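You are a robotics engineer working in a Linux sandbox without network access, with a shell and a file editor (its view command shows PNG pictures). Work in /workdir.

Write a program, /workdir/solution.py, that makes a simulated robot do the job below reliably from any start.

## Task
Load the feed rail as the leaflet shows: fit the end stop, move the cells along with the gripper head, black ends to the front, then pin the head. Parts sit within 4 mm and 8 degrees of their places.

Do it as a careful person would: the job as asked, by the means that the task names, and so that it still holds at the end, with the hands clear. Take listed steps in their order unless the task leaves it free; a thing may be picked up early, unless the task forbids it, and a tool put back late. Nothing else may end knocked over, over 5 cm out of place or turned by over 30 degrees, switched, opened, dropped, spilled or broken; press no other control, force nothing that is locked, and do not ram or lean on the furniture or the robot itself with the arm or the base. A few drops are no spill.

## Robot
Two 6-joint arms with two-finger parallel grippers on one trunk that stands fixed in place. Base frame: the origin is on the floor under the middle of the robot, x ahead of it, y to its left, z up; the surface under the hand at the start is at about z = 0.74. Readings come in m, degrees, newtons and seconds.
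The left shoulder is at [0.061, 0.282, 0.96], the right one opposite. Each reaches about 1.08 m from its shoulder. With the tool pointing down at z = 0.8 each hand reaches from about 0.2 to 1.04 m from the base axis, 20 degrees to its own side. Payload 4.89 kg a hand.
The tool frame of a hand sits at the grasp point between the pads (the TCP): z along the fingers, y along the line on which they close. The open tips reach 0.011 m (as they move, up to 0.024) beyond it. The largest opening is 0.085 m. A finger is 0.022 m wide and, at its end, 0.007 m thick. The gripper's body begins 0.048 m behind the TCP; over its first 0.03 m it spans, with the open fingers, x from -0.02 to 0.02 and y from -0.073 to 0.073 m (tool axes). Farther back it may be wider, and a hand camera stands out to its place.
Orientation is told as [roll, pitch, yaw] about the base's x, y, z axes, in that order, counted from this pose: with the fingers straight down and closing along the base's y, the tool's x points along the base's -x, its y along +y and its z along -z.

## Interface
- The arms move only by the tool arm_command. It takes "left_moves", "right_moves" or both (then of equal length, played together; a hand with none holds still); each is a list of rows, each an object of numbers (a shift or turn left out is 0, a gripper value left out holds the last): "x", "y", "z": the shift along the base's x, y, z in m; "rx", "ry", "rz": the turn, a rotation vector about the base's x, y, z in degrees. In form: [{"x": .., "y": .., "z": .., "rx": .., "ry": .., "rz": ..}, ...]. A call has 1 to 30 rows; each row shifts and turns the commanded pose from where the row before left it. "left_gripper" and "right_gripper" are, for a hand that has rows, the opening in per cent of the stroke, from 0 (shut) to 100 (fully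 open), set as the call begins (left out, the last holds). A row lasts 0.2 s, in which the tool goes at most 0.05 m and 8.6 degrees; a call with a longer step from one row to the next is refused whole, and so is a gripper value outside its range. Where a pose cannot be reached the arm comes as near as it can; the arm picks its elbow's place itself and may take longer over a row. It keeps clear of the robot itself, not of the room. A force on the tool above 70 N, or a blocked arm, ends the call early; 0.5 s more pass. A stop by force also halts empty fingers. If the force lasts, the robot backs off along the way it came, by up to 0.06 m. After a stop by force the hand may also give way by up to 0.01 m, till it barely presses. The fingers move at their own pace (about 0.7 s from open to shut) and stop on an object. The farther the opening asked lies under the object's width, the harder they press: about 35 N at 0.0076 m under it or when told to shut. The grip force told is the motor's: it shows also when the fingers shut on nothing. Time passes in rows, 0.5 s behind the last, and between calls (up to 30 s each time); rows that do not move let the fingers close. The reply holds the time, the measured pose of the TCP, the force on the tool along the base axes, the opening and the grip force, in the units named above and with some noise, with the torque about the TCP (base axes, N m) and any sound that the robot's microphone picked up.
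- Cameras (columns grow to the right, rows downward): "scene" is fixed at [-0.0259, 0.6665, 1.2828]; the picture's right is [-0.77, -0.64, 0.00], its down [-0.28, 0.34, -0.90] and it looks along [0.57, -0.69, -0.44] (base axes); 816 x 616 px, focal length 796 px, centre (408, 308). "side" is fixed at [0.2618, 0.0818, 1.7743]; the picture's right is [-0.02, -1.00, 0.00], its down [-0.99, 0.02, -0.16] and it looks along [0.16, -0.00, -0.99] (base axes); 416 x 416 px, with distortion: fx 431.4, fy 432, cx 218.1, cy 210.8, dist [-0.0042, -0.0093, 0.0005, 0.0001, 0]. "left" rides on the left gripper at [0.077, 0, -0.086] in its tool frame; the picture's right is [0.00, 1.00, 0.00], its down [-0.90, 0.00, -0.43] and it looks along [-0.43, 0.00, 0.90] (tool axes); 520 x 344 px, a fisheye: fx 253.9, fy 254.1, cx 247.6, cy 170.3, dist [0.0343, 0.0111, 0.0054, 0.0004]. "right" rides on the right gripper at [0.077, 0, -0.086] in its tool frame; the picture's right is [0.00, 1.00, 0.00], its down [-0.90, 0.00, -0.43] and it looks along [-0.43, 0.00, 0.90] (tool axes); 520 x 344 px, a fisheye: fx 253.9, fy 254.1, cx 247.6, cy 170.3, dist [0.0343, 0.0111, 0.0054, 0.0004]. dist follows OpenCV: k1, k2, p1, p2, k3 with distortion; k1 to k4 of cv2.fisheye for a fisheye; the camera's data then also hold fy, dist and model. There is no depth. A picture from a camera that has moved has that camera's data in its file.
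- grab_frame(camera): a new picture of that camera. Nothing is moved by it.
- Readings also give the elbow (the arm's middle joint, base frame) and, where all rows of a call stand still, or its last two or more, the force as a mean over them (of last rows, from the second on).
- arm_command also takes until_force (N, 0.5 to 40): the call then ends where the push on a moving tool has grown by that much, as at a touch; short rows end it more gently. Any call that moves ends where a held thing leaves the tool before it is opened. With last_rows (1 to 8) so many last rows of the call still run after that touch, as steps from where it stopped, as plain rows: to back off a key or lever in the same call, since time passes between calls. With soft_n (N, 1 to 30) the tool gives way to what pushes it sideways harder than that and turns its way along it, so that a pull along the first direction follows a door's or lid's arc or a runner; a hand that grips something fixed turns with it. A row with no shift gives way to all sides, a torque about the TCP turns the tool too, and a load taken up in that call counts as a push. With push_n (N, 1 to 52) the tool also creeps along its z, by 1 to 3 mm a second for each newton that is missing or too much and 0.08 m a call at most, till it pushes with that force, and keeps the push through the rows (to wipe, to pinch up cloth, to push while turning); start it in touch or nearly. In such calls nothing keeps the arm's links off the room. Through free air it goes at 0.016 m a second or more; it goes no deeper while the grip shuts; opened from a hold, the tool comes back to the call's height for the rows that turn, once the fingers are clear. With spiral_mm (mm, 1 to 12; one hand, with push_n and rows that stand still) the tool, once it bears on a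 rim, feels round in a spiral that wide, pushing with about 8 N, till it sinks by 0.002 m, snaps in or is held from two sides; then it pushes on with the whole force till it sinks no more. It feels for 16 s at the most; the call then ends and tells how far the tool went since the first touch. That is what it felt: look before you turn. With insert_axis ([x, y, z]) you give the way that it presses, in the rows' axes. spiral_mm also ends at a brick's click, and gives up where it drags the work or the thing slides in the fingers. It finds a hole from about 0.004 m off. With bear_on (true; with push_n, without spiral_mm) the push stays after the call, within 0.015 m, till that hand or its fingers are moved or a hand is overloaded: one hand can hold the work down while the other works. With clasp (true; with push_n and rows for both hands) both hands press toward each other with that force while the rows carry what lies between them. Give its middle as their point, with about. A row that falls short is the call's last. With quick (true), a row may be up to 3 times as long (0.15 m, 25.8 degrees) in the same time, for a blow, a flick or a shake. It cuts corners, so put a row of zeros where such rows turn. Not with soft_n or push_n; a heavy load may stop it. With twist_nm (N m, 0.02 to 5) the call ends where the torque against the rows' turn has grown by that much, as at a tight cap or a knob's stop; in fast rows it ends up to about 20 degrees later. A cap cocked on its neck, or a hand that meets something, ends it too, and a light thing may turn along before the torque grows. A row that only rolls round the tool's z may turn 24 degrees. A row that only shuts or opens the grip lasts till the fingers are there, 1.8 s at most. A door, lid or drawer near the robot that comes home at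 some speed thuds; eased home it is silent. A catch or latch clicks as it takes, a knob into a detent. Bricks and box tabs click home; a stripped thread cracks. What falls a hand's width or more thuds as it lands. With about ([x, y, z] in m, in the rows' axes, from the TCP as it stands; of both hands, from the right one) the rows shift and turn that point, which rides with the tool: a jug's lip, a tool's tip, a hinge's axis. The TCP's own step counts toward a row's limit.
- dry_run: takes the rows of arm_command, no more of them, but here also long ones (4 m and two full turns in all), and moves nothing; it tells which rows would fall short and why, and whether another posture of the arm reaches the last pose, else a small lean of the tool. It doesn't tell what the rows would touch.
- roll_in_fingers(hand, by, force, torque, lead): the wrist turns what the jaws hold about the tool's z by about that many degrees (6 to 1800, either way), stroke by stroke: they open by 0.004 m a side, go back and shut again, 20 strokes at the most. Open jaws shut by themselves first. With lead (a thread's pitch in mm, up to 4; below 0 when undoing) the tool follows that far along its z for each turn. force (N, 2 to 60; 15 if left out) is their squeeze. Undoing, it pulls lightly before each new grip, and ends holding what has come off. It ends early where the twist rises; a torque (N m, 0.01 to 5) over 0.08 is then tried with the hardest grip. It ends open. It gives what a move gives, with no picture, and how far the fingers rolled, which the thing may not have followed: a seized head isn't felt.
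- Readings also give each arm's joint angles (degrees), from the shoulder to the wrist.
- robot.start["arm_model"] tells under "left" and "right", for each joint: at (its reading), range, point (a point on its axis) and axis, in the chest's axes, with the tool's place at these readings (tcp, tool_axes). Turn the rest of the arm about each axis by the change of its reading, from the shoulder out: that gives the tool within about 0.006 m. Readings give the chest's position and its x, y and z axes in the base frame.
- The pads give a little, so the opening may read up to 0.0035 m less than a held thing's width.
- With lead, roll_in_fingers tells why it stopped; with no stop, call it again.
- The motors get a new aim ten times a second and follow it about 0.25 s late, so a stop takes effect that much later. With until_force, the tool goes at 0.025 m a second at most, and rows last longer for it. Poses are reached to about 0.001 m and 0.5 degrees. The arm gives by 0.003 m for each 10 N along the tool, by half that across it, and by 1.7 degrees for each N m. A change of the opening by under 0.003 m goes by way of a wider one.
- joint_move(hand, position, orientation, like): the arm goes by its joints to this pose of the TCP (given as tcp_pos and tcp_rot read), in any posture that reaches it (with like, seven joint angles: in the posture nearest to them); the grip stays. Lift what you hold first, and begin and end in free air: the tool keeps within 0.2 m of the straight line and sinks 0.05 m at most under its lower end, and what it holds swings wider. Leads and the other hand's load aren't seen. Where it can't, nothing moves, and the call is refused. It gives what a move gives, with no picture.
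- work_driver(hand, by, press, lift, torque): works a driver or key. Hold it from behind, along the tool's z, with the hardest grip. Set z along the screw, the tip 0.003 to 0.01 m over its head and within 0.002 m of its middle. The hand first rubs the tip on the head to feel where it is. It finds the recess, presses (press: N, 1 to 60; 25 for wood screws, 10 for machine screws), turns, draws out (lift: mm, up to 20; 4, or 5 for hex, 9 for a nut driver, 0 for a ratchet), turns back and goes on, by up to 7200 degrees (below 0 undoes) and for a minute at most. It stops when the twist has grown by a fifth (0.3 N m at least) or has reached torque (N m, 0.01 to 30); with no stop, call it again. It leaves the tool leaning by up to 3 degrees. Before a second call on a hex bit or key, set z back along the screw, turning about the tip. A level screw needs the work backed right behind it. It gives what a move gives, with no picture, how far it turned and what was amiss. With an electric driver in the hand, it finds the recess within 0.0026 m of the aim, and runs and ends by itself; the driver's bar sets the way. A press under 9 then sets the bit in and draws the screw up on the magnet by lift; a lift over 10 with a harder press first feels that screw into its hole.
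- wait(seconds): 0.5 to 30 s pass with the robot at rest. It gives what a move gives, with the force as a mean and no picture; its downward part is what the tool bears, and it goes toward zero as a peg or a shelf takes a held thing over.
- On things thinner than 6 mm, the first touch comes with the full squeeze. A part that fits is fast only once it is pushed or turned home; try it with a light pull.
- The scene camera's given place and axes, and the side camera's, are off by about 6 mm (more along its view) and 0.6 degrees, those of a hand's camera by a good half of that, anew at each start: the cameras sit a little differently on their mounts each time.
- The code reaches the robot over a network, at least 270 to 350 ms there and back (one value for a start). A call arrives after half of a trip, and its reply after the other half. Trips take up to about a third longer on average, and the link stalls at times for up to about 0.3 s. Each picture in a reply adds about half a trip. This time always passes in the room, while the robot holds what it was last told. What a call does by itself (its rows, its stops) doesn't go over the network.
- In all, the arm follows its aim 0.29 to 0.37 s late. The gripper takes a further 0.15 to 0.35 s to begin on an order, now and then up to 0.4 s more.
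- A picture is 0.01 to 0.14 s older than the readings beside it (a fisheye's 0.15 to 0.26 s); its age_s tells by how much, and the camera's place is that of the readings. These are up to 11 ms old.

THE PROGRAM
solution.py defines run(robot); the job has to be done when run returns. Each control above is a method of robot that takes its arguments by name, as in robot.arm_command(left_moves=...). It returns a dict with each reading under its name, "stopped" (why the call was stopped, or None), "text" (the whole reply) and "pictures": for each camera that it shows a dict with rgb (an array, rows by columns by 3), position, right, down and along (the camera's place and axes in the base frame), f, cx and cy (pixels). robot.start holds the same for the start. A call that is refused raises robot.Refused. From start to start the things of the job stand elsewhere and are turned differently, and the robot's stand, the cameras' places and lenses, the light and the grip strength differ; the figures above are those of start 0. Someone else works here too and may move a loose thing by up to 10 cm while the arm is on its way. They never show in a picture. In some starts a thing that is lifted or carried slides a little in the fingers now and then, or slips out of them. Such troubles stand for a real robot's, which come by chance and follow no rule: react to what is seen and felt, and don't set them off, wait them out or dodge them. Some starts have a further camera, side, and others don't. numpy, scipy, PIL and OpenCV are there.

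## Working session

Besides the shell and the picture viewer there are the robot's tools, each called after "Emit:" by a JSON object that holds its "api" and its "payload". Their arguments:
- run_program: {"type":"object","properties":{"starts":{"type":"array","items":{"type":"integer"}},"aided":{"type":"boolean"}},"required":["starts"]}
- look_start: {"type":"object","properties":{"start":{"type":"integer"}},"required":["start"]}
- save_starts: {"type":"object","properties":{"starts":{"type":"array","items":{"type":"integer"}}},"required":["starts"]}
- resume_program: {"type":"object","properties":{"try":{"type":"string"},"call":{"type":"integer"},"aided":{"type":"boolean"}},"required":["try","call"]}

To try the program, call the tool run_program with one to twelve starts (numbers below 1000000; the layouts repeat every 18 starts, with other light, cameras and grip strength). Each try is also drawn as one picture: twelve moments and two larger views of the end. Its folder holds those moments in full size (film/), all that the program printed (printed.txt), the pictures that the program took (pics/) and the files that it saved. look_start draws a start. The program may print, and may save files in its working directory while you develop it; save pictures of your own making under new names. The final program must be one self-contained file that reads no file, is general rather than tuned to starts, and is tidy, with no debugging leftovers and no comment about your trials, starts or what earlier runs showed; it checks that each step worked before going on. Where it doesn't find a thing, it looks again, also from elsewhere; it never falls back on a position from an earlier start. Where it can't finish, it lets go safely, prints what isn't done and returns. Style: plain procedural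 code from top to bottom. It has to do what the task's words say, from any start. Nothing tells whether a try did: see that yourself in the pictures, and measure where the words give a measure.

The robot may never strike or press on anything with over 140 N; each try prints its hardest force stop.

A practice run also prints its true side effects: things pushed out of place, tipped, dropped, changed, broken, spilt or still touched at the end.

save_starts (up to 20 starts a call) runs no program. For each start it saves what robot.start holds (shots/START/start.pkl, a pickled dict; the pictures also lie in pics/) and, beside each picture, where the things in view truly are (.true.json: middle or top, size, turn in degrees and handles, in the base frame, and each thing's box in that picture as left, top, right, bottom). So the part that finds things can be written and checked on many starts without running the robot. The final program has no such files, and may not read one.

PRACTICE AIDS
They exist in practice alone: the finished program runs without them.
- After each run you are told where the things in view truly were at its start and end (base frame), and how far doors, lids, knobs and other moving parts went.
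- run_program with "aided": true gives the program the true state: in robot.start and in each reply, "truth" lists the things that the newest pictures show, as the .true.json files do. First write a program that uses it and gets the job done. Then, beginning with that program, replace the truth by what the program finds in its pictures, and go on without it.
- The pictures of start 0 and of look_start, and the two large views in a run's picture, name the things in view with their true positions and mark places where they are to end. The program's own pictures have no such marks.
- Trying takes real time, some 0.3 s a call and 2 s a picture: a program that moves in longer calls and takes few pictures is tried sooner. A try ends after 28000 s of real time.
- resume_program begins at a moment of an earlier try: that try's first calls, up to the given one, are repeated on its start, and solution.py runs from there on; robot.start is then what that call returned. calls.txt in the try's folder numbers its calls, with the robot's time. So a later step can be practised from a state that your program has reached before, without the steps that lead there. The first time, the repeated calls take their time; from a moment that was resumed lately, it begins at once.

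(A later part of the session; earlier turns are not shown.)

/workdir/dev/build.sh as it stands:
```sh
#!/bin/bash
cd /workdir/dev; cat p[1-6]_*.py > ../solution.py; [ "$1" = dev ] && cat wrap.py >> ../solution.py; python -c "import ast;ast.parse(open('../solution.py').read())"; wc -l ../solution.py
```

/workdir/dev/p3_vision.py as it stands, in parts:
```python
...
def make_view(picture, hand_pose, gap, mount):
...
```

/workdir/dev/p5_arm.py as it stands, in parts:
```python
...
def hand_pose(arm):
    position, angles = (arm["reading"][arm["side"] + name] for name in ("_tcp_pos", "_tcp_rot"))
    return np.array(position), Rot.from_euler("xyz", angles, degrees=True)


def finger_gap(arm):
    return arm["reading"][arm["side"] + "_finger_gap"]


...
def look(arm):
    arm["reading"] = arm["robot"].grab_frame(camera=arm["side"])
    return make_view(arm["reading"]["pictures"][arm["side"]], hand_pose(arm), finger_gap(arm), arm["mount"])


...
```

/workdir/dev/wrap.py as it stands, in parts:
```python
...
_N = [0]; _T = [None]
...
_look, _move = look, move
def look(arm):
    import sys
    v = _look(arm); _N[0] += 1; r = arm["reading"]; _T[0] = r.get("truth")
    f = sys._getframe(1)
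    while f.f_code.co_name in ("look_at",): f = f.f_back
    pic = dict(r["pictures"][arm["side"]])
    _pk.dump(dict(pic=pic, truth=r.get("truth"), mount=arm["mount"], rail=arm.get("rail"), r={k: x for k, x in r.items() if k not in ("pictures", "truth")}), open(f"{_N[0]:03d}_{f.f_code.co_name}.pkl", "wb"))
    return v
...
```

Emit:
{"api": "run_program", "payload": {"starts": [0,3], "aided": true}}

```text
start 0: the program crashed; ended at 1 s after 1 calls; force stops 0; side effects: none; picture: runs/007_start0/film.png
truly, at the start (base frame, m): trial cell middle [0.35, 0.179, 0.756], turned -80.0 degrees; trial cell middle [0.371, 0.054, 0.756], turned -80.0 degrees; trial cell middle [0.385, -0.028, 0.756], turned -80.0 degrees; round lot divider middle [0.357, 0.137, 0.756], turned -80.0 degrees; trial cell middle [0.343, 0.22, 0.756], turned -80.0 degrees; trial cell middle [0.364, 0.096, 0.756], turned -80.0 degrees; trial cell middle [0.378, 0.013, 0.756], turned -80.0 degrees; end stop middle [0.377, -0.122, 0.766], turned -74.0 degrees; lock pin middle [0.351, -0.213, 0.773], turned -57.0 degrees; sliding gripper head middle [0.555, 0.182, 0.828], slid to 0.0 (shut 0.0, open 0.149); pin block middle [0.351, -0.213, 0.759], turned -57.0 degrees; leaflet middle [0.789, 0.026, 0.873], turned -78.0 degrees; grooved cell tray middle [0.364, 0.096, 0.744], turned -80.0 degrees
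truly, at the end (base frame, m): trial cell middle [0.35, 0.179, 0.756], turned -80.0 degrees; trial cell middle [0.371, 0.054, 0.756], turned -80.0 degrees; trial cell middle [0.385, -0.028, 0.756], turned -80.0 degrees; round lot divider middle [0.357, 0.137, 0.756], turned -80.0 degrees; trial cell middle [0.343, 0.22, 0.756], turned -80.0 degrees; trial cell middle [0.364, 0.096, 0.756], turned -80.0 degrees; trial cell middle [0.378, 0.013, 0.756], turned -80.0 degrees; end stop middle [0.377, -0.122, 0.766], turned -74.0 degrees; lock pin middle [0.351, -0.213, 0.773], turned -57.0 degrees; sliding gripper head middle [0.555, 0.182, 0.828], slid to 0.0 (shut 0.0, open 0.149); pin block middle [0.351, -0.213, 0.759], turned -57.0 degrees; leaflet middle [0.789, 0.026, 0.873], turned -78.0 degrees; grooved cell tray middle [0.364, 0.096, 0.744], turned -80.0 degrees
truly, parts that move: sliding gripper head slides from 0 (shut) to 149 (open) mm: 0 at the start, 0 to 0 on the way, 0 at the end
Traceback (most recent call last):
  File "solution.py", line 869, in run
    undone = load_rail(job)
  File "solution.py", line 850, in load_rail
    rail = locate_rail(job)
  File "solution.py", line 548, in locate_rail
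    rail = find_rail(look(job[side]))
                     ~~~~^^^^^^^^^^^
  File "solution.py", line 890, in look
    v = _look(arm); _N[0] += 1; r = arm["reading"]; _T[0] = r.get("truth")
  File "solution.py", line 506, in look
    return make_view(arm["reading"]["pictures"][arm["side"]], hand_pose(arm), finger_gap(arm), arm["mount"])
                                                              ~~~~~~~~~^^^^^
  File "solution.py", line 425, in hand_pose
    position, angles = (arm["reading"][arm["side"] + name] for name in ("_tcp_pos", "_tcp_rot"))
    ^^^^^^^^^^^^^^^^
  File "solution.py", line 425, in <genexpr>
    position, angles = (arm["reading"][arm["side"] + name] for name in ("_tcp_pos", "_tcp_rot"))
                        ~~~~~~~~~~~~~~^^^^^^^^^^^^^^^^^^^^
KeyError: 'right_tcp_pos'

start 3: the program crashed; ended at 1 s after 1 calls; force stops 0; side effects: none; picture: runs/007_start3/film.png
truly, at the start (base frame, m): trial cell middle [0.341, 0.167, 0.756], turned -104.0 degrees; trial cell middle [0.311, 0.045, 0.756], turned -104.0 degrees; trial cell middle [0.291, -0.037, 0.756], turned -104.0 degrees; round lot divider middle [0.331, 0.126, 0.756], turned -104.0 degrees; trial cell middle [0.351, 0.208, 0.756], turned -104.0 degrees; trial cell middle [0.321, 0.086, 0.756], turned -104.0 degrees; trial cell middle [0.301, 0.004, 0.756], turned -104.0 degrees; end stop middle [0.37, -0.134, 0.766], turned -81.0 degrees; lock pin middle [0.367, -0.23, 0.773], turned -116.0 degrees; sliding gripper head middle [0.505, 0.182, 0.828], slid to 0.0 (shut 0.0, open 0.149); leaflet middle [0.705, 0.122, 0.873], turned -81.0 degrees; pin block middle [0.367, -0.23, 0.759], turned -116.0 degrees; grooved cell tray middle [0.321, 0.086, 0.744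], turned -104.0 degrees
truly, at the end (base frame, m): trial cell middle [0.341, 0.167, 0.756], turned -104.0 degrees; trial cell middle [0.311, 0.045, 0.756], turned -104.0 degrees; trial cell middle [0.291, -0.037, 0.756], turned -104.0 degrees; round lot divider middle [0.331, 0.126, 0.756], turned -104.0 degrees; trial cell middle [0.351, 0.208, 0.756], turned -104.0 degrees; trial cell middle [0.321, 0.086, 0.756], turned -104.0 degrees; trial cell middle [0.301, 0.004, 0.756], turned -104.0 degrees; end stop middle [0.37, -0.134, 0.766], turned -81.0 degrees; lock pin middle [0.367, -0.23, 0.773], turned -116.0 degrees; sliding gripper head middle [0.505, 0.182, 0.828], slid to 0.0 (shut 0.0, open 0.149); leaflet middle [0.705, 0.122, 0.873], turned -81.0 degrees; pin block middle [0.367, -0.23, 0.759], turned -116.0 degrees; grooved cell tray middle [0.321, 0.086, 0.744], turned -104.0 degrees
truly, parts that move: sliding gripper head slides from 0 (shut) to 149 (open) mm: 0 at the start, 0 to 0 on the way, 0 at the end
Traceback (most recent call last):
  File "solution.py", line 869, in run
    undone = load_rail(job)
  File "solution.py", line 850, in load_rail
    rail = locate_rail(job)
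  File "solution.py", line 548, in locate_rail
    rail = find_rail(look(job[side]))
                     ~~~~^^^^^^^^^^^
  File "solution.py", line 890, in look
    v = _look(arm); _N[0] += 1; r = arm["reading"]; _T[0] = r.get("truth")
  File "solution.py", line 506, in look
    return make_view(arm["reading"]["pictures"][arm["side"]], hand_pose(arm), finger_gap(arm), arm["mount"])
                                                              ~~~~~~~~~^^^^^
  File "solution.py", line 425, in hand_pose
    position, angles = (arm["reading"][arm["side"] + name] for name in ("_tcp_pos", "_tcp_rot"))
    ^^^^^^^^^^^^^^^^
  File "solution.py", line 425, in <genexpr>
    position, angles = (arm["reading"][arm["side"] + name] for name in ("_tcp_pos", "_tcp_rot"))
                        ~~~~~~~~~~~~~~^^^^^^^^^^^^^^^^^^^^
KeyError: 'right_tcp_pos'
```

```bash
cd /workdir/dev; cat base.py; cat ../runs/007_start0/calls.txt; ls ../runs/007_start0 ../runs/005_start1 | head -40; head -20 ../runs/005_start1/calls.txt
```

```text
import pickle
import numpy as np
from scipy.spatial.transform import Rotation as Rot
R0=np.diag([-1.,1.,-1.])
S={}
def note(r):
    S['r']=r
    return r
def pose(h):
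    r=S['r']
    return np.array(r[h+'_tcp_pos']),Rot.from_euler('xyz',r[h+'_tcp_rot'],degrees=True)
def go(robot,h,p,rpy=(0,0,0),step=0.04,grip=None,**kw):
    p0,q0=pose(h)
    q=rpy if isinstance(rpy,Rot) else Rot.from_euler('xyz',rpy,degrees=True)
    d=np.array(p)-p0; w=(q*q0.inv()).as_rotvec(degrees=True)
    n=int(max(1,np.ceil(np.linalg.norm(d)/step),np.ceil(np.linalg.norm(w)/8)))
    row=dict(zip(['x','y','z','rx','ry','rz'],map(float,np.r_[d,w]/n)))
    while n>0:
        a={h+'_moves':[row]*min(n,30)}
        if grip is not None: a[h+'_gripper']=grip
        r=note(robot.arm_command(**a,**kw)); n-=30
        if r['stopped']: print('stopped',r['stopped'][:100] if 'as was asked' not in r['stopped'] else 'touch');break
    return r
N=[0]
def snap(robot,cam,name):
    r=robot.grab_frame(camera=cam)
    pic=r['pictures'][cam]
    pickle.dump(dict(pic=pic,r={k:v for k,v in S['r'].items() if k!='pictures'}),open(f'{name}.pkl','wb'))
    return pic
1 0.3 s grab_frame
../runs/005_start1:
001_survey.pkl
002_cal_r0.pkl
003_cal_r1.pkl
004_cal_r2.pkl
005_cal_r3.pkl
006_over_r.pkl
007_stop_hi.pkl
008_stop_lo.pkl
009_stop_up.pkl
010_stop_over.pkl
011_stop_down.pkl
012_stop_done.pkl
013_cal_l0.pkl
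014_cal_l1.pkl
015_cal_l2.pkl
016_cal_l3.pkl
017_over_l.pkl
018_c0_hi.pkl
019_c0_lo.pkl
020_c0_up.pkl
021_c0_over.pkl
022_c0_down.pkl
023_c0_done.pkl
024_c2_hi.pkl
025_c2_lo.pkl
026_c2_up.pkl
027_c2_over.pkl
028_c2_down.pkl
029_c2_done.pkl
030_c5_hi.pkl
031_c5_lo.pkl
032_c5_up.pkl
033_c5_over.pkl
034_c5_down.pkl
035_c5_done.pkl
036_pushed5.pkl
037_c4_hi.pkl
038_c4_lo.pkl
039_c4_up.pkl
1 2.1 s arm_command
2 4.5 s arm_command
3 4.9 s grab_frame
4 7.3 s arm_command
5 7.6 s grab_frame
6 10.4 s arm_command
7 10.8 s grab_frame
8 13.6 s arm_command
9 13.9 s grab_frame
10 17.0 s arm_command
11 17.3 s grab_frame
12 20.3 s arm_command
13 20.7 s grab_frame
14 22.7 s arm_command
15 23.0 s grab_frame
16 25.0 s arm_command
17 25.4 s grab_frame
18 27.4 s arm_command
19 28.8 s arm_command
20 30.8 s arm_command
```

```bash
cd /workdir/dev; python - <<'E'
import re
s=open('p5_arm.py').read()
s=s.replace('''    arm["reading"] = arm["robot"].grab_frame(camera=arm["side"])
    return make_view(arm["reading"]["pictures"][arm["side"]], hand_pose(arm), finger_gap(arm), arm["mount"])
''','''    picture = arm["robot"].grab_frame(camera=arm["side"])["pictures"][arm["side"]]
    return make_view(picture, hand_pose(arm), finger_gap(arm), arm["mount"])
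''')
open('p5_arm.py','w').write(s)
s=open('wrap.py').read()
s=s.replace('''    v = _look(arm); _N[0] += 1; r = arm["reading"]; _T[0] = r.get("truth")
''','''    g = arm["robot"].grab_frame(camera=arm["side"]); pic = dict(g["pictures"][arm["side"]])
    v = make_view(pic, hand_pose(arm), finger_gap(arm), arm["mount"]); _N[0] += 1; r = arm["reading"]; _T[0] = g.get("truth")
''').replace('''    pic = dict(r["pictures"][arm["side"]])
''','').replace('truth=r.get("truth")','truth=_T[0]')
open('wrap.py','w').write(s)
E
./build.sh dev
```

```text
915 ../solution.py
```

Emit:
{"api": "run_program", "payload": {"starts": [0,3], "aided": true}}

```text
start 0: the program ran to its end; ended at 554 s after 233 calls; force stops 0; side effects: none; picture: runs/008_start0/film.png
truly, at the start (base frame, m): trial cell middle [0.35, 0.179, 0.756], turned -80.0 degrees; trial cell middle [0.371, 0.054, 0.756], turned -80.0 degrees; trial cell middle [0.385, -0.028, 0.756], turned -80.0 degrees; round lot divider middle [0.357, 0.137, 0.756], turned -80.0 degrees; trial cell middle [0.343, 0.22, 0.756], turned -80.0 degrees; trial cell middle [0.364, 0.096, 0.756], turned -80.0 degrees; trial cell middle [0.378, 0.013, 0.756], turned -80.0 degrees; end stop middle [0.377, -0.122, 0.766], turned -74.0 degrees; lock pin middle [0.351, -0.213, 0.773], turned -57.0 degrees; sliding gripper head middle [0.555, 0.182, 0.828], slid to 0.0 (shut 0.0, open 0.149); pin block middle [0.351, -0.213, 0.759], turned -57.0 degrees; leaflet middle [0.789, 0.026, 0.873], turned -78.0 degrees; grooved cell tray middle [0.364, 0.096, 0.744], turned -80.0 degrees
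truly, at the end (base frame, m): trial cell middle [0.532, -0.129, 0.807], turned -90.0 degrees; trial cell middle [0.533, -0.108, 0.807], turned 90.0 degrees; trial cell middle [0.533, -0.086, 0.807], turned 90.0 degrees; round lot divider middle [0.533, -0.065, 0.807], turned -90.0 degrees; trial cell middle [0.533, -0.044, 0.807], turned -90.0 degrees; trial cell middle [0.533, -0.022, 0.807], turned -90.0 degrees; trial cell middle [0.532, -0.001, 0.807], turned -90.0 degrees; end stop middle [0.533, -0.153, 0.822], turned -90.0 degrees; lock pin middle [0.611, 0.035, 0.827], turned -57.0 degrees; pin block middle [0.351, -0.213, 0.759], turned -57.0 degrees
truly, parts that move: sliding gripper head slides from 0 (shut) to 149 (open) mm: 0 at the start, 0 to 149.2 on the way, 149.2 at the end
The rail is loaded and the head is pinned.

start 3: the program ran to its end; ended at 575 s after 252 calls; force stops 0; side effects: none; picture: runs/008_start3/film.png
truly, at the start (base frame, m): trial cell middle [0.341, 0.167, 0.756], turned -104.0 degrees; trial cell middle [0.311, 0.045, 0.756], turned -104.0 degrees; trial cell middle [0.291, -0.037, 0.756], turned -104.0 degrees; round lot divider middle [0.331, 0.126, 0.756], turned -104.0 degrees; trial cell middle [0.351, 0.208, 0.756], turned -104.0 degrees; trial cell middle [0.321, 0.086, 0.756], turned -104.0 degrees; trial cell middle [0.301, 0.004, 0.756], turned -104.0 degrees; end stop middle [0.37, -0.134, 0.766], turned -81.0 degrees; lock pin middle [0.367, -0.23, 0.773], turned -116.0 degrees; sliding gripper head middle [0.505, 0.182, 0.828], slid to 0.0 (shut 0.0, open 0.149); leaflet middle [0.705, 0.122, 0.873], turned -81.0 degrees; pin block middle [0.367, -0.23, 0.759], turned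 -116.0 degrees; grooved cell tray middle [0.321, 0.086, 0.744], turned -104.0 degrees
truly, at the end (base frame, m): trial cell middle [0.481, -0.128, 0.807], turned -91.0 degrees; trial cell middle [0.482, -0.085, 0.807], turned -90.0 degrees; trial cell middle [0.483, -0.106, 0.807], turned -90.0 degrees; round lot divider middle [0.483, -0.064, 0.807], turned -90.0 degrees; trial cell middle [0.483, -0.042, 0.807], turned 90.0 degrees; trial cell middle [0.483, -0.021, 0.807], turned -90.0 degrees; trial cell middle [0.483, 0.0, 0.807], turned -90.0 degrees; end stop middle [0.482, -0.153, 0.822], turned -90.0 degrees; lock pin middle [0.56, 0.035, 0.827], turned -117.0 degrees; pin block middle [0.367, -0.23, 0.759], turned -116.0 degrees
truly, parts that move: sliding gripper head slides from 0 (shut) to 149 (open) mm: 0 at the start, 0 to 149.2 on the way, 148.7 at the end
The rail is loaded and the head is pinned.
```

View /workdir/runs/008_start0/film.png

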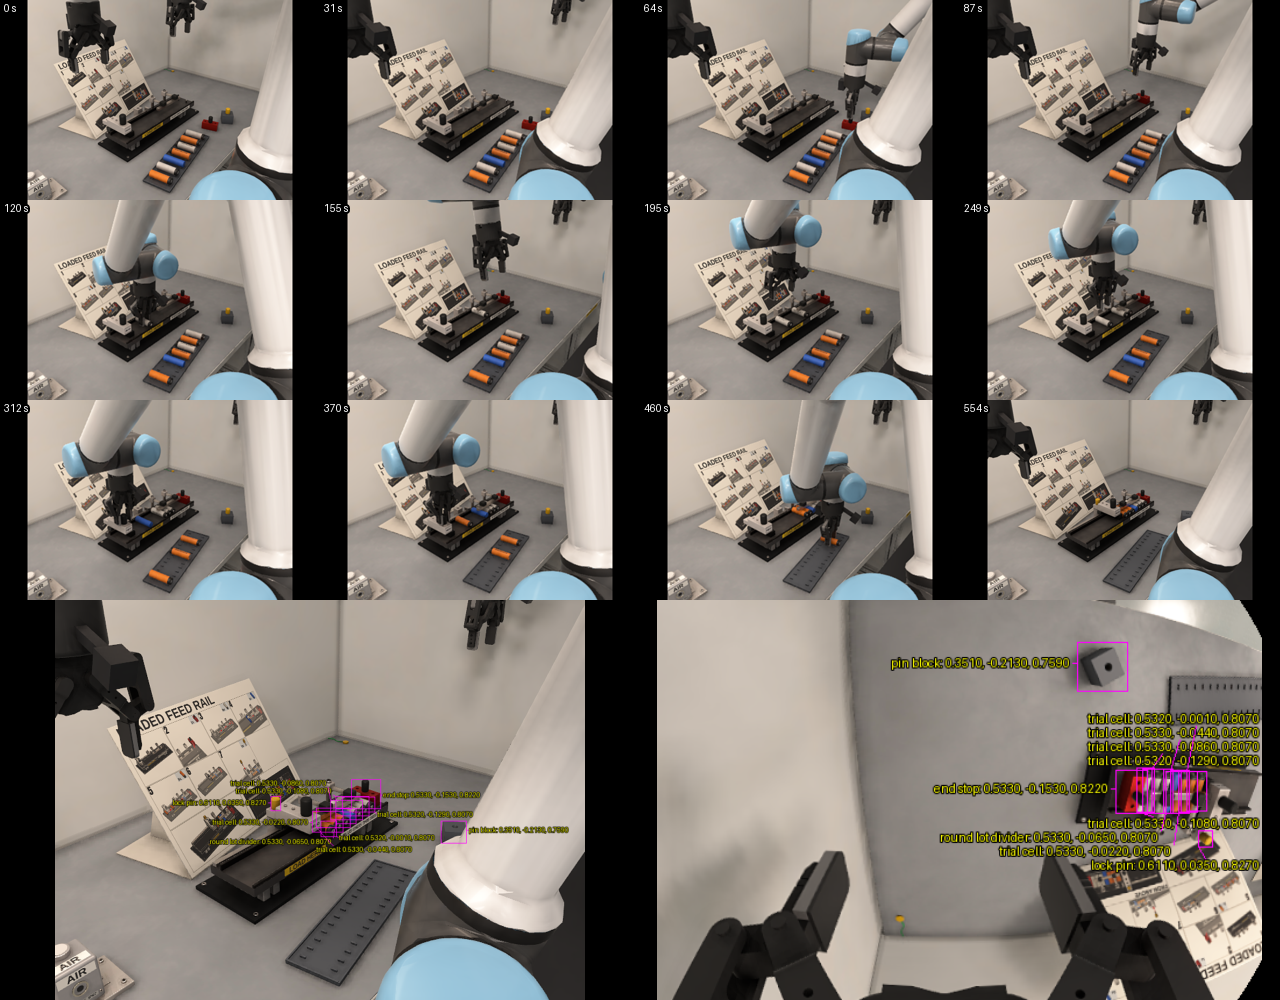

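```bash
cd /workdir/runs; cut -c1-260 008_start0/log.txt
```

```text
[6] calibrate (True, 'left', [2.9, -0.4, -2.9], ([531.9, -0.3, 740.4], [0, 0, 0]))
[11] calibrate (True, 'right', [0.4, -4.0, -1.3], ([532.9, 1.1, 739.1], [0, 0, 0]))
[12] loose_parts ('end stop', [(([377.7, -121.0, 764.1], [0.01, -0.04, 1.0]), 0.88, 'true [0.377, -0.122, 0.766] -74.0 0 err [0.7, 1.0, -1.9]')])
[13] loose_parts ('end stop', [(([377.6, -121.0, 764.2], [0.0, 0.0, 1.0]), 0.99, 'true [0.377, -0.122, 0.766] -74.0 0 err [0.6, 1.0, -1.8]')])
[13] approach ('right', ([377.6, -121.0, 793.2], [0, 0, 16]))
   guarded 66.1 free [-0.6, 0.1, 0.4] [-0.4, -0.3, 0.4] gap 29.9
[13] pick (True, 15.9, 34.5)
[14] see_held (([0.7, 1.2, -29.3], [-0.0, 0.01, 1.0]), 'true [0.533, -0.153, 0.88] -90.0 0 err [0.9, 1.2, -1.8]')
   guarded 80.4 free [0.5, -0.4, 2.5] [-0.2, -0.7, 2.4] gap 15.9
[15] see_held (([-0.1, 1.6, -29.1], [-0.0, 0.01, 1.0]), 'true [0.533, -0.153, 0.822] -90.0 1 err [-0.2, 1.8, -1.2]')
[15] seated (np.True_, 'end stop', [-0.2, -0.0, -0.3], [-0.001, -0.008, 1.0])
[15] insert (True, ['end stop'])
[16] seated (np.True_, 'end stop', [0.2, -0.3, -0.4], [-0.005, 0.001, 1.0])
[16] seen_seated (True, ['end stop'])
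[16] fit_in (True, ['end stop'])
[17] loose_parts ('white cell', [(([348.3, 178.8, 753.8], [-0.98, -0.19, 0.04]), 0.94, 'true [0.35, 0.179, 0.756] -80.0 90 err [-1.7, -0.2, -2.2]'), (([384.4, -29.7, 754.0], [-0.99, -0.16, 0.03]), 0.9, 'true [0.385, -0.028, 0.756] -80.0 90 err [-0.6, -1.7, -2.
[18] loose_parts ('white cell', [(([350.4, 178.5, 754.1], [-0.99, -0.17, 0.01]), 0.91, 'true [0.35, 0.179, 0.756] -80.0 90 err [0.4, -0.5, -1.9]'), (([375.5, 51.1, 751.5], [0.99, 0.16, -0.01]), 0.86, 'true [0.371, 0.054, 0.756] -80.0 90 err [4.5, -2.9, -4.5]')
[18] approach ('left', ([350.4, 178.5, 770.1], [0, 0, 10]))
   guarded 105.6 free [-1.9, 0.8, -0.3] [0.3, -2.4, 1.9] gap 35.0
[18] pick (True, 20.8, 34.3)
[19] see_held (([1.0, -0.0, -13.8], [-1.0, -0.01, 0.03]), 'true [0.532, 0.086, 0.844] -90.0 90 err [-0.3, -0.3, -1.1]')
   guarded 119.9 touch [0.0, -0.3, 3.6] [0.9, 0.0, 0.2] gap 20.8
[20] see_held (([0.7, -0.2, -13.3], [-1.0, -0.0, 0.02]), 'true [0.532, 0.085, 0.808] -90.0 92 err [-0.2, -0.7, 0.0]')
[20] seated (np.True_, 'white cell', [0.2, -0.4, 1.1], [-1.0, 0.003, -0.016])
[20] insert (True, ['white cell'])
[21] seated (np.False_, 'white cell', [1.0, -0.9, -2.9], [-1.0, 0.002, -0.004])
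[22] seated (np.True_, 'white cell', [0.6, -0.4, -1.7], [-1.0, 0.001, -0.007])
[22] seen_seated (True, ['white cell'])
[22] fit_in (True, ['white cell'])
   guarded 135.9 free [-0.0, 0.4, 0.7] [0.7, 0.4, -1.1] gap 40.6
   guarded 144.8 free [-0.8, 2.6, 0.7] [-5.5, 10.1, 1.8] gap 21.8
[22] stroke_head (True, [])
[23] loose_parts ('white cell', [(([370.4, 53.9, 754.9], [0.98, 0.17, -0.04]), 0.91, 'true [0.371, 0.054, 0.756] -80.0 90 err [-0.6, -0.1, -1.1]'), (([393.3, -28.2, 753.1], [0.99, 0.16, -0.04]), 0.88, 'true [0.385, -0.028, 0.756] -80.0 90 err [8.3, -0.2, -2.9]
[24] loose_parts ('white cell', [(([386.2, -30.1, 752.8], [-0.99, -0.16, 0.0]), 0.9, 'true [0.385, -0.028, 0.756] -80.0 90 err [1.2, -2.1, -3.2]'), (([372.6, 54.6, 754.1], [0.98, 0.17, -0.05]), 0.85, 'true [0.371, 0.054, 0.756] -80.0 90 err [1.6, 0.6, -1.9]')]
[24] approach ('left', ([372.6, 54.6, 770.1], [0, 0, 10]))
   guarded 164.4 free [0.2, 0.9, 0.9] [0.7, 0.3, 0.3] gap 35.2
[24] pick (True, 21.0, 35.2)
[25] see_held (([-1.1, 0.8, -15.6], [1.0, -0.0, 0.0]), 'true [0.535, 0.086, 0.841] 90.0 90 err [-1.0, -0.5, -0.3]')
   guarded 183.0 touch [-0.2, -0.4, 2.5] [0.0, -0.3, 1.3] gap 21.0
[26] see_held (([-1.9, 0.9, -15.6], [1.0, 0.0, 0.03]), 'true [0.533, 0.085, 0.807] 90.0 90 err [-0.3, -0.7, -0.5]')
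[26] seated (np.True_, 'white cell', [1.1, -0.5, -0.4], [-1.0, -0.001, 0.024])
[26] insert (True, ['white cell'])
[27] seated (np.True_, 'white cell', [2.1, 0.3, -2.5], [-1.0, -0.001, -0.003])
[27] seen_seated (True, ['white cell'])
[27] fit_in (True, ['white cell'])
   guarded 200.5 free [0.5, 1.1, -0.3] [0.5, 0.5, 0.4] gap 39.9
   guarded 209.5 free [-0.7, 2.7, -0.2] [0.0, 9.2, 0.0] gap 21.8
[27] stroke_head (True, [])
[28] loose_parts ('white cell', [(([384.5, -29.7, 753.9], [-0.99, -0.16, 0.04]), 0.89, 'true [0.385, -0.028, 0.756] -80.0 90 err [-0.5, -1.7, -2.1]')])
[29] loose_parts ('white cell', [(([385.5, -28.3, 754.0], [-0.99, -0.17, 0.01]), 0.94, 'true [0.385, -0.028, 0.756] -80.0 90 err [0.5, -0.3, -2.0]')])
[29] approach ('left', ([385.5, -28.3, 770.0], [0, 0, 10]))
   guarded 229.8 free [0.3, -1.5, -0.7] [0.4, -0.4, 0.1] gap 35.1
[29] pick (True, 21.3, 35.0)
[30] see_held (([-0.5, -0.0, -13.0], [-1.0, -0.01, 0.03]), 'true [0.531, 0.085, 0.842] -90.0 90 err [-0.0, -0.0, -0.2]')
   guarded 244.0 touch [0.5, -0.1, 3.4] [-1.6, -0.3, 0.2] gap 21.3
[31] see_held (([-0.3, 0.1, -12.8], [-1.0, -0.0, 0.03]), 'true [0.533, 0.085, 0.807] -90.0 91 err [-0.3, -0.2, 0.5]')
[31] seated (np.True_, 'white cell', [1.1, 0.1, 0.5], [-1.0, 0.003, 0.003])
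[31] insert (True, ['white cell'])
[32] seated (np.True_, 'white cell', [1.8, -0.2, -2.4], [-1.0, 0.002, 0.003])
[32] seen_seated (True, ['white cell'])
[32] fit_in (True, ['white cell'])
   guarded 257.1 free [1.1, 0.6, 0.5] [0.4, 0.2, 0.2] gap 40.6
   guarded 266.2 free [0.5, 2.8, 0.3] [4.7, 7.6, -0.5] gap 21.9
[32] stroke_head (True, [])
[33] loose_parts ('divider', [(([355.8, 137.2, 752.7], [0.98, 0.19, -0.07]), 0.94, 'true [0.357, 0.137, 0.756] -80.0 90 err [-1.2, 0.2, -3.3]')])
[34] loose_parts ('divider', [(([356.9, 137.1, 755.7], [0.98, 0.17, -0.03]), 0.97, 'true [0.357, 0.137, 0.756] -80.0 90 err [-0.1, 0.1, -0.3]')])
[34] approach ('left', ([356.9, 137.1, 771.7], [0, 0, 10]))
   guarded 285.6 free [-0.1, 0.1, -0.2] [0.4, 0.4, -0.1] gap 34.6
[34] pick (True, 21.3, 34.5)
[35] see_held (([-0.2, 0.3, -15.6], [-1.0, 0.0, 0.02]), 'true [0.531, 0.085, 0.84] -90.0 90 err [-0.0, 0.0, 0.8]')
   guarded 299.0 touch [0.7, 0.3, 4.0] [0.1, 0.6, 0.7] gap 21.3
[36] see_held (([-0.0, 0.1, -15.2], [-1.0, 0.0, 0.02]), 'true [0.533, 0.085, 0.808] -90.0 92 err [-0.1, -0.2, 0.3]')
[36] seated (np.True_, 'divider', [1.3, 0.0, 1.4], [-1.0, 0.0, -0.004])
[36] insert (True, ['divider'])
[37] seated (np.True_, 'divider', [2.0, -0.1, -0.6], [-0.999, -0.002, 0.04])
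[37] seen_seated (True, ['divider'])
[37] fit_in (True, ['divider'])
   guarded 312.0 free [-0.2, -0.2, -0.1] [0.0, 0.7, -0.4] gap 40.3
   guarded 321.0 free [-0.6, 2.6, -0.1] [-4.0, 8.0, 1.1] gap 22.0
[37] stroke_head (True, [])
[38] loose_parts ('orange cell', [(([341.3, 220.8, 755.0], [-0.98, -0.19, 0.03]), 0.97, 'true [0.343, 0.22, 0.756] -80.0 90 err [-1.7, 0.8, -1.0]'), (([354.3, 94.4, 755.3], [-0.98, -0.17, 0.06]), 0.93, 'true [0.364, 0.096, 0.756] -80.0 90 err [-9.7, -1.6, -0.7
[39] loose_parts ('orange cell', [(([343.2, 220.4, 753.9], [-0.99, -0.17, 0.01]), 0.92, 'true [0.343, 0.22, 0.756] -80.0 90 err [0.2, 0.4, -2.1]'), (([369.2, 92.2, 750.5], [0.99, 0.14, -0.04]), 0.86, 'true [0.364, 0.096, 0.756] -80.0 90 err [5.2, -3.8, -5.5]')
[39] approach ('left', ([343.2, 220.4, 769.9], [0, 0, 10]))
   guarded 340.4 free [0.5, -0.5, -0.3] [0.0, -0.3, 0.5] gap 35.0
[39] pick (True, 21.2, 35.2)
[40] see_held (([-0.8, 0.2, -13.6], [-1.0, -0.01, 0.02]), 'true [0.531, 0.086, 0.844] -90.0 90 err [0.3, 0.2, -0.4]')
   guarded 354.9 touch [0.3, -0.0, 3.1] [-0.5, -0.3, 0.2] gap 21.2
[41] see_held (([-0.7, 0.5, -13.6], [-1.0, -0.0, 0.01]), 'true [0.532, 0.085, 0.807] -90.0 91 err [0.4, -0.0, 0.1]')
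[41] seated (np.True_, 'orange cell', [0.8, 0.2, 0.2], [-1.0, -0.002, 0.0])
[41] insert (True, ['orange cell'])
[42] seated (np.True_, 'orange cell', [1.4, -0.2, -2.2], [-1.0, 0.001, -0.003])
[42] seen_seated (True, ['orange cell'])
[42] fit_in (True, ['orange cell'])
   guarded 367.7 free [-0.0, -0.3, 0.1] [1.3, -0.2, -0.8] gap 40.1
   guarded 376.8 free [-0.4, 2.6, -0.2] [-4.0, 11.0, 1.4] gap 21.9
[42] stroke_head (True, [])
[43] loose_parts ('orange cell', [(([354.3, 94.1, 754.3], [-0.98, -0.17, 0.07]), 0.92, 'true [0.364, 0.096, 0.756] -80.0 90 err [-9.7, -1.9, -1.7]'), (([377.2, 12.1, 754.7], [-0.99, -0.16, 0.05]), 0.92, 'true [0.378, 0.013, 0.756] -80.0 90 err [-0.8, -0.9, -1.
[44] loose_parts ('orange cell', [(([379.4, 11.0, 752.3], [-0.99, -0.15, 0.02]), 0.9, 'true [0.378, 0.013, 0.756] -80.0 90 err [1.4, -2.0, -3.7]'), (([366.5, 96.3, 753.7], [0.98, 0.17, -0.08]), 0.82, 'true [0.364, 0.096, 0.756] -80.0 90 err [2.5, 0.3, -2.3]')]
[44] approach ('left', ([366.5, 96.3, 769.7], [0, 0, 10]))
   guarded 395.8 free [-0.1, -0.6, 0.2] [-0.1, -0.6, 0.2] gap 35.3
[44] pick (True, 21.0, 34.4)
[45] see_held (([-2.8, 0.6, -14.8], [1.0, -0.0, 0.0]), 'true [0.535, 0.086, 0.843] 90.0 90 err [0.0, -0.6, -0.3]')
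   guarded 414.4 touch [0.2, -0.6, 2.4] [0.8, -0.1, 0.5] gap 21.0
[46] see_held (([-3.5, 0.8, -14.6], [1.0, -0.0, 0.03]), 'true [0.533, 0.085, 0.807] 90.0 90 err [-0.1, -1.1, -0.5]')
[46] seated (np.True_, 'orange cell', [1.3, -0.8, -0.4], [-0.999, -0.01, 0.031])
[46] insert (True, ['orange cell'])
[47] seated (np.True_, 'orange cell', [1.4, -0.4, -2.2], [-1.0, -0.011, -0.004])
[47] seen_seated (True, ['orange cell'])
[47] fit_in (True, ['orange cell'])
   guarded 432.7 free [0.3, -0.1, -0.8] [-1.1, 0.1, -0.7] gap 40.1
   guarded 441.6 free [0.1, 2.6, -0.4] [-1.1, 10.5, -1.2] gap 21.9
[47] stroke_head (True, [])
[48] loose_parts ('orange cell', [(([377.2, 11.8, 752.8], [-0.99, -0.16, 0.03]), 0.88, 'true [0.378, 0.013, 0.756] -80.0 90 err [-0.8, -1.2, -3.2]')])
[49] loose_parts ('orange cell', [(([378.3, 13.1, 754.1], [-0.99, -0.17, 0.01]), 0.94, 'true [0.378, 0.013, 0.756] -80.0 90 err [0.3, 0.1, -1.9]')])
[49] approach ('left', ([378.3, 13.1, 770.1], [0, 0, 10]))
   guarded 460.0 free [0.4, -0.2, 1.1] [-0.2, 0.5, 0.0] gap 35.3
[49] pick (True, 21.2, 34.7)
[50] see_held (([-0.9, -0.1, -15.3], [-1.0, -0.01, 0.02]), 'true [0.531, 0.085, 0.84] -90.0 90 err [-0.4, 0.6, -0.0]')
   guarded 473.6 touch [-0.4, -0.3, 3.4] [0.2, -0.4, 0.4] gap 21.2
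[51] see_held (([-0.7, -0.1, -15.3], [-1.0, -0.0, 0.01]), 'true [0.532, 0.084, 0.807] -90.0 91 err [-0.2, 0.4, 0.4]')
[51] seated (np.True_, 'orange cell', [0.2, -0.3, 0.5], [-1.0, 0.004, -0.001])
[51] insert (True, ['orange cell'])
[52] seated (np.True_, 'orange cell', [0.6, -0.7, -1.7], [-1.0, 0.004, 0.002])
[52] seen_seated (True, ['orange cell'])
[52] fit_in (True, ['orange cell'])
   guarded 487.5 free [0.3, -0.2, 0.1] [-0.2, -0.4, -0.4] gap 40.5
   guarded 497.1 touch [-0.2, 2.6, -0.2] [-0.9, 2.6, 1.6] gap 22.0
[52] stroke_head (True, [])
[53] find_slide (np.float64(0.14893021327289638), [])
[53] row_complete (True, [])
[54] loose_parts ('lock pin', [(([351.1, -211.9, 769.1], [0.02, 0.01, 1.0]), 0.89, 'true [0.351, -0.213, 0.773] -57.0 0 err [0.1, 1.1, -3.9]')])
[55] loose_parts ('lock pin', [(([350.1, -211.4, 774.6], [-0.02, -0.0, 1.0]), 0.81, 'true [0.351, -0.213, 0.773] -57.0 0 err [-0.9, 1.6, 1.6]')])
[55] approach ('right', ([350.1, -211.4, 807.6], [0, 0, 0]))
   guarded 521.6 free [-2.2, -0.6, -0.3] [0.4, 0.9, 0.4] gap 31.9
[55] pick (True, 17.6, 34.3)
[56] see_held (([2.9, 1.0, -34.2], [-0.06, 0.02, 1.0]), 'true [0.614, 0.034, 0.907] -57.0 1 err [-0.3, 1.5, -0.1]')
   guarded 540.8 touch [-0.6, -0.2, 4.3] [-0.8, -0.1, 0.6] gap 17.6
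[57] see_held (([5.4, 1.3, -36.5], [-0.07, 0.0, 1.0]), 'true [0.611, 0.035, 0.828] -57.0 3 err [1.6, 1.4, -2.9]')
[57] seated (np.True_, 'lock pin', [1.8, 0.3, -1.1], [-0.021, -0.016, 1.0])
[57] insert (True, ['lock pin'])
[58] seated (np.True_, 'lock pin', [-0.1, -0.1, 0.2], [-0.008, -0.001, 1.0])
[58] seen_seated (True, ['lock pin'])
[58] fit_in (True, ['lock pin'])
```

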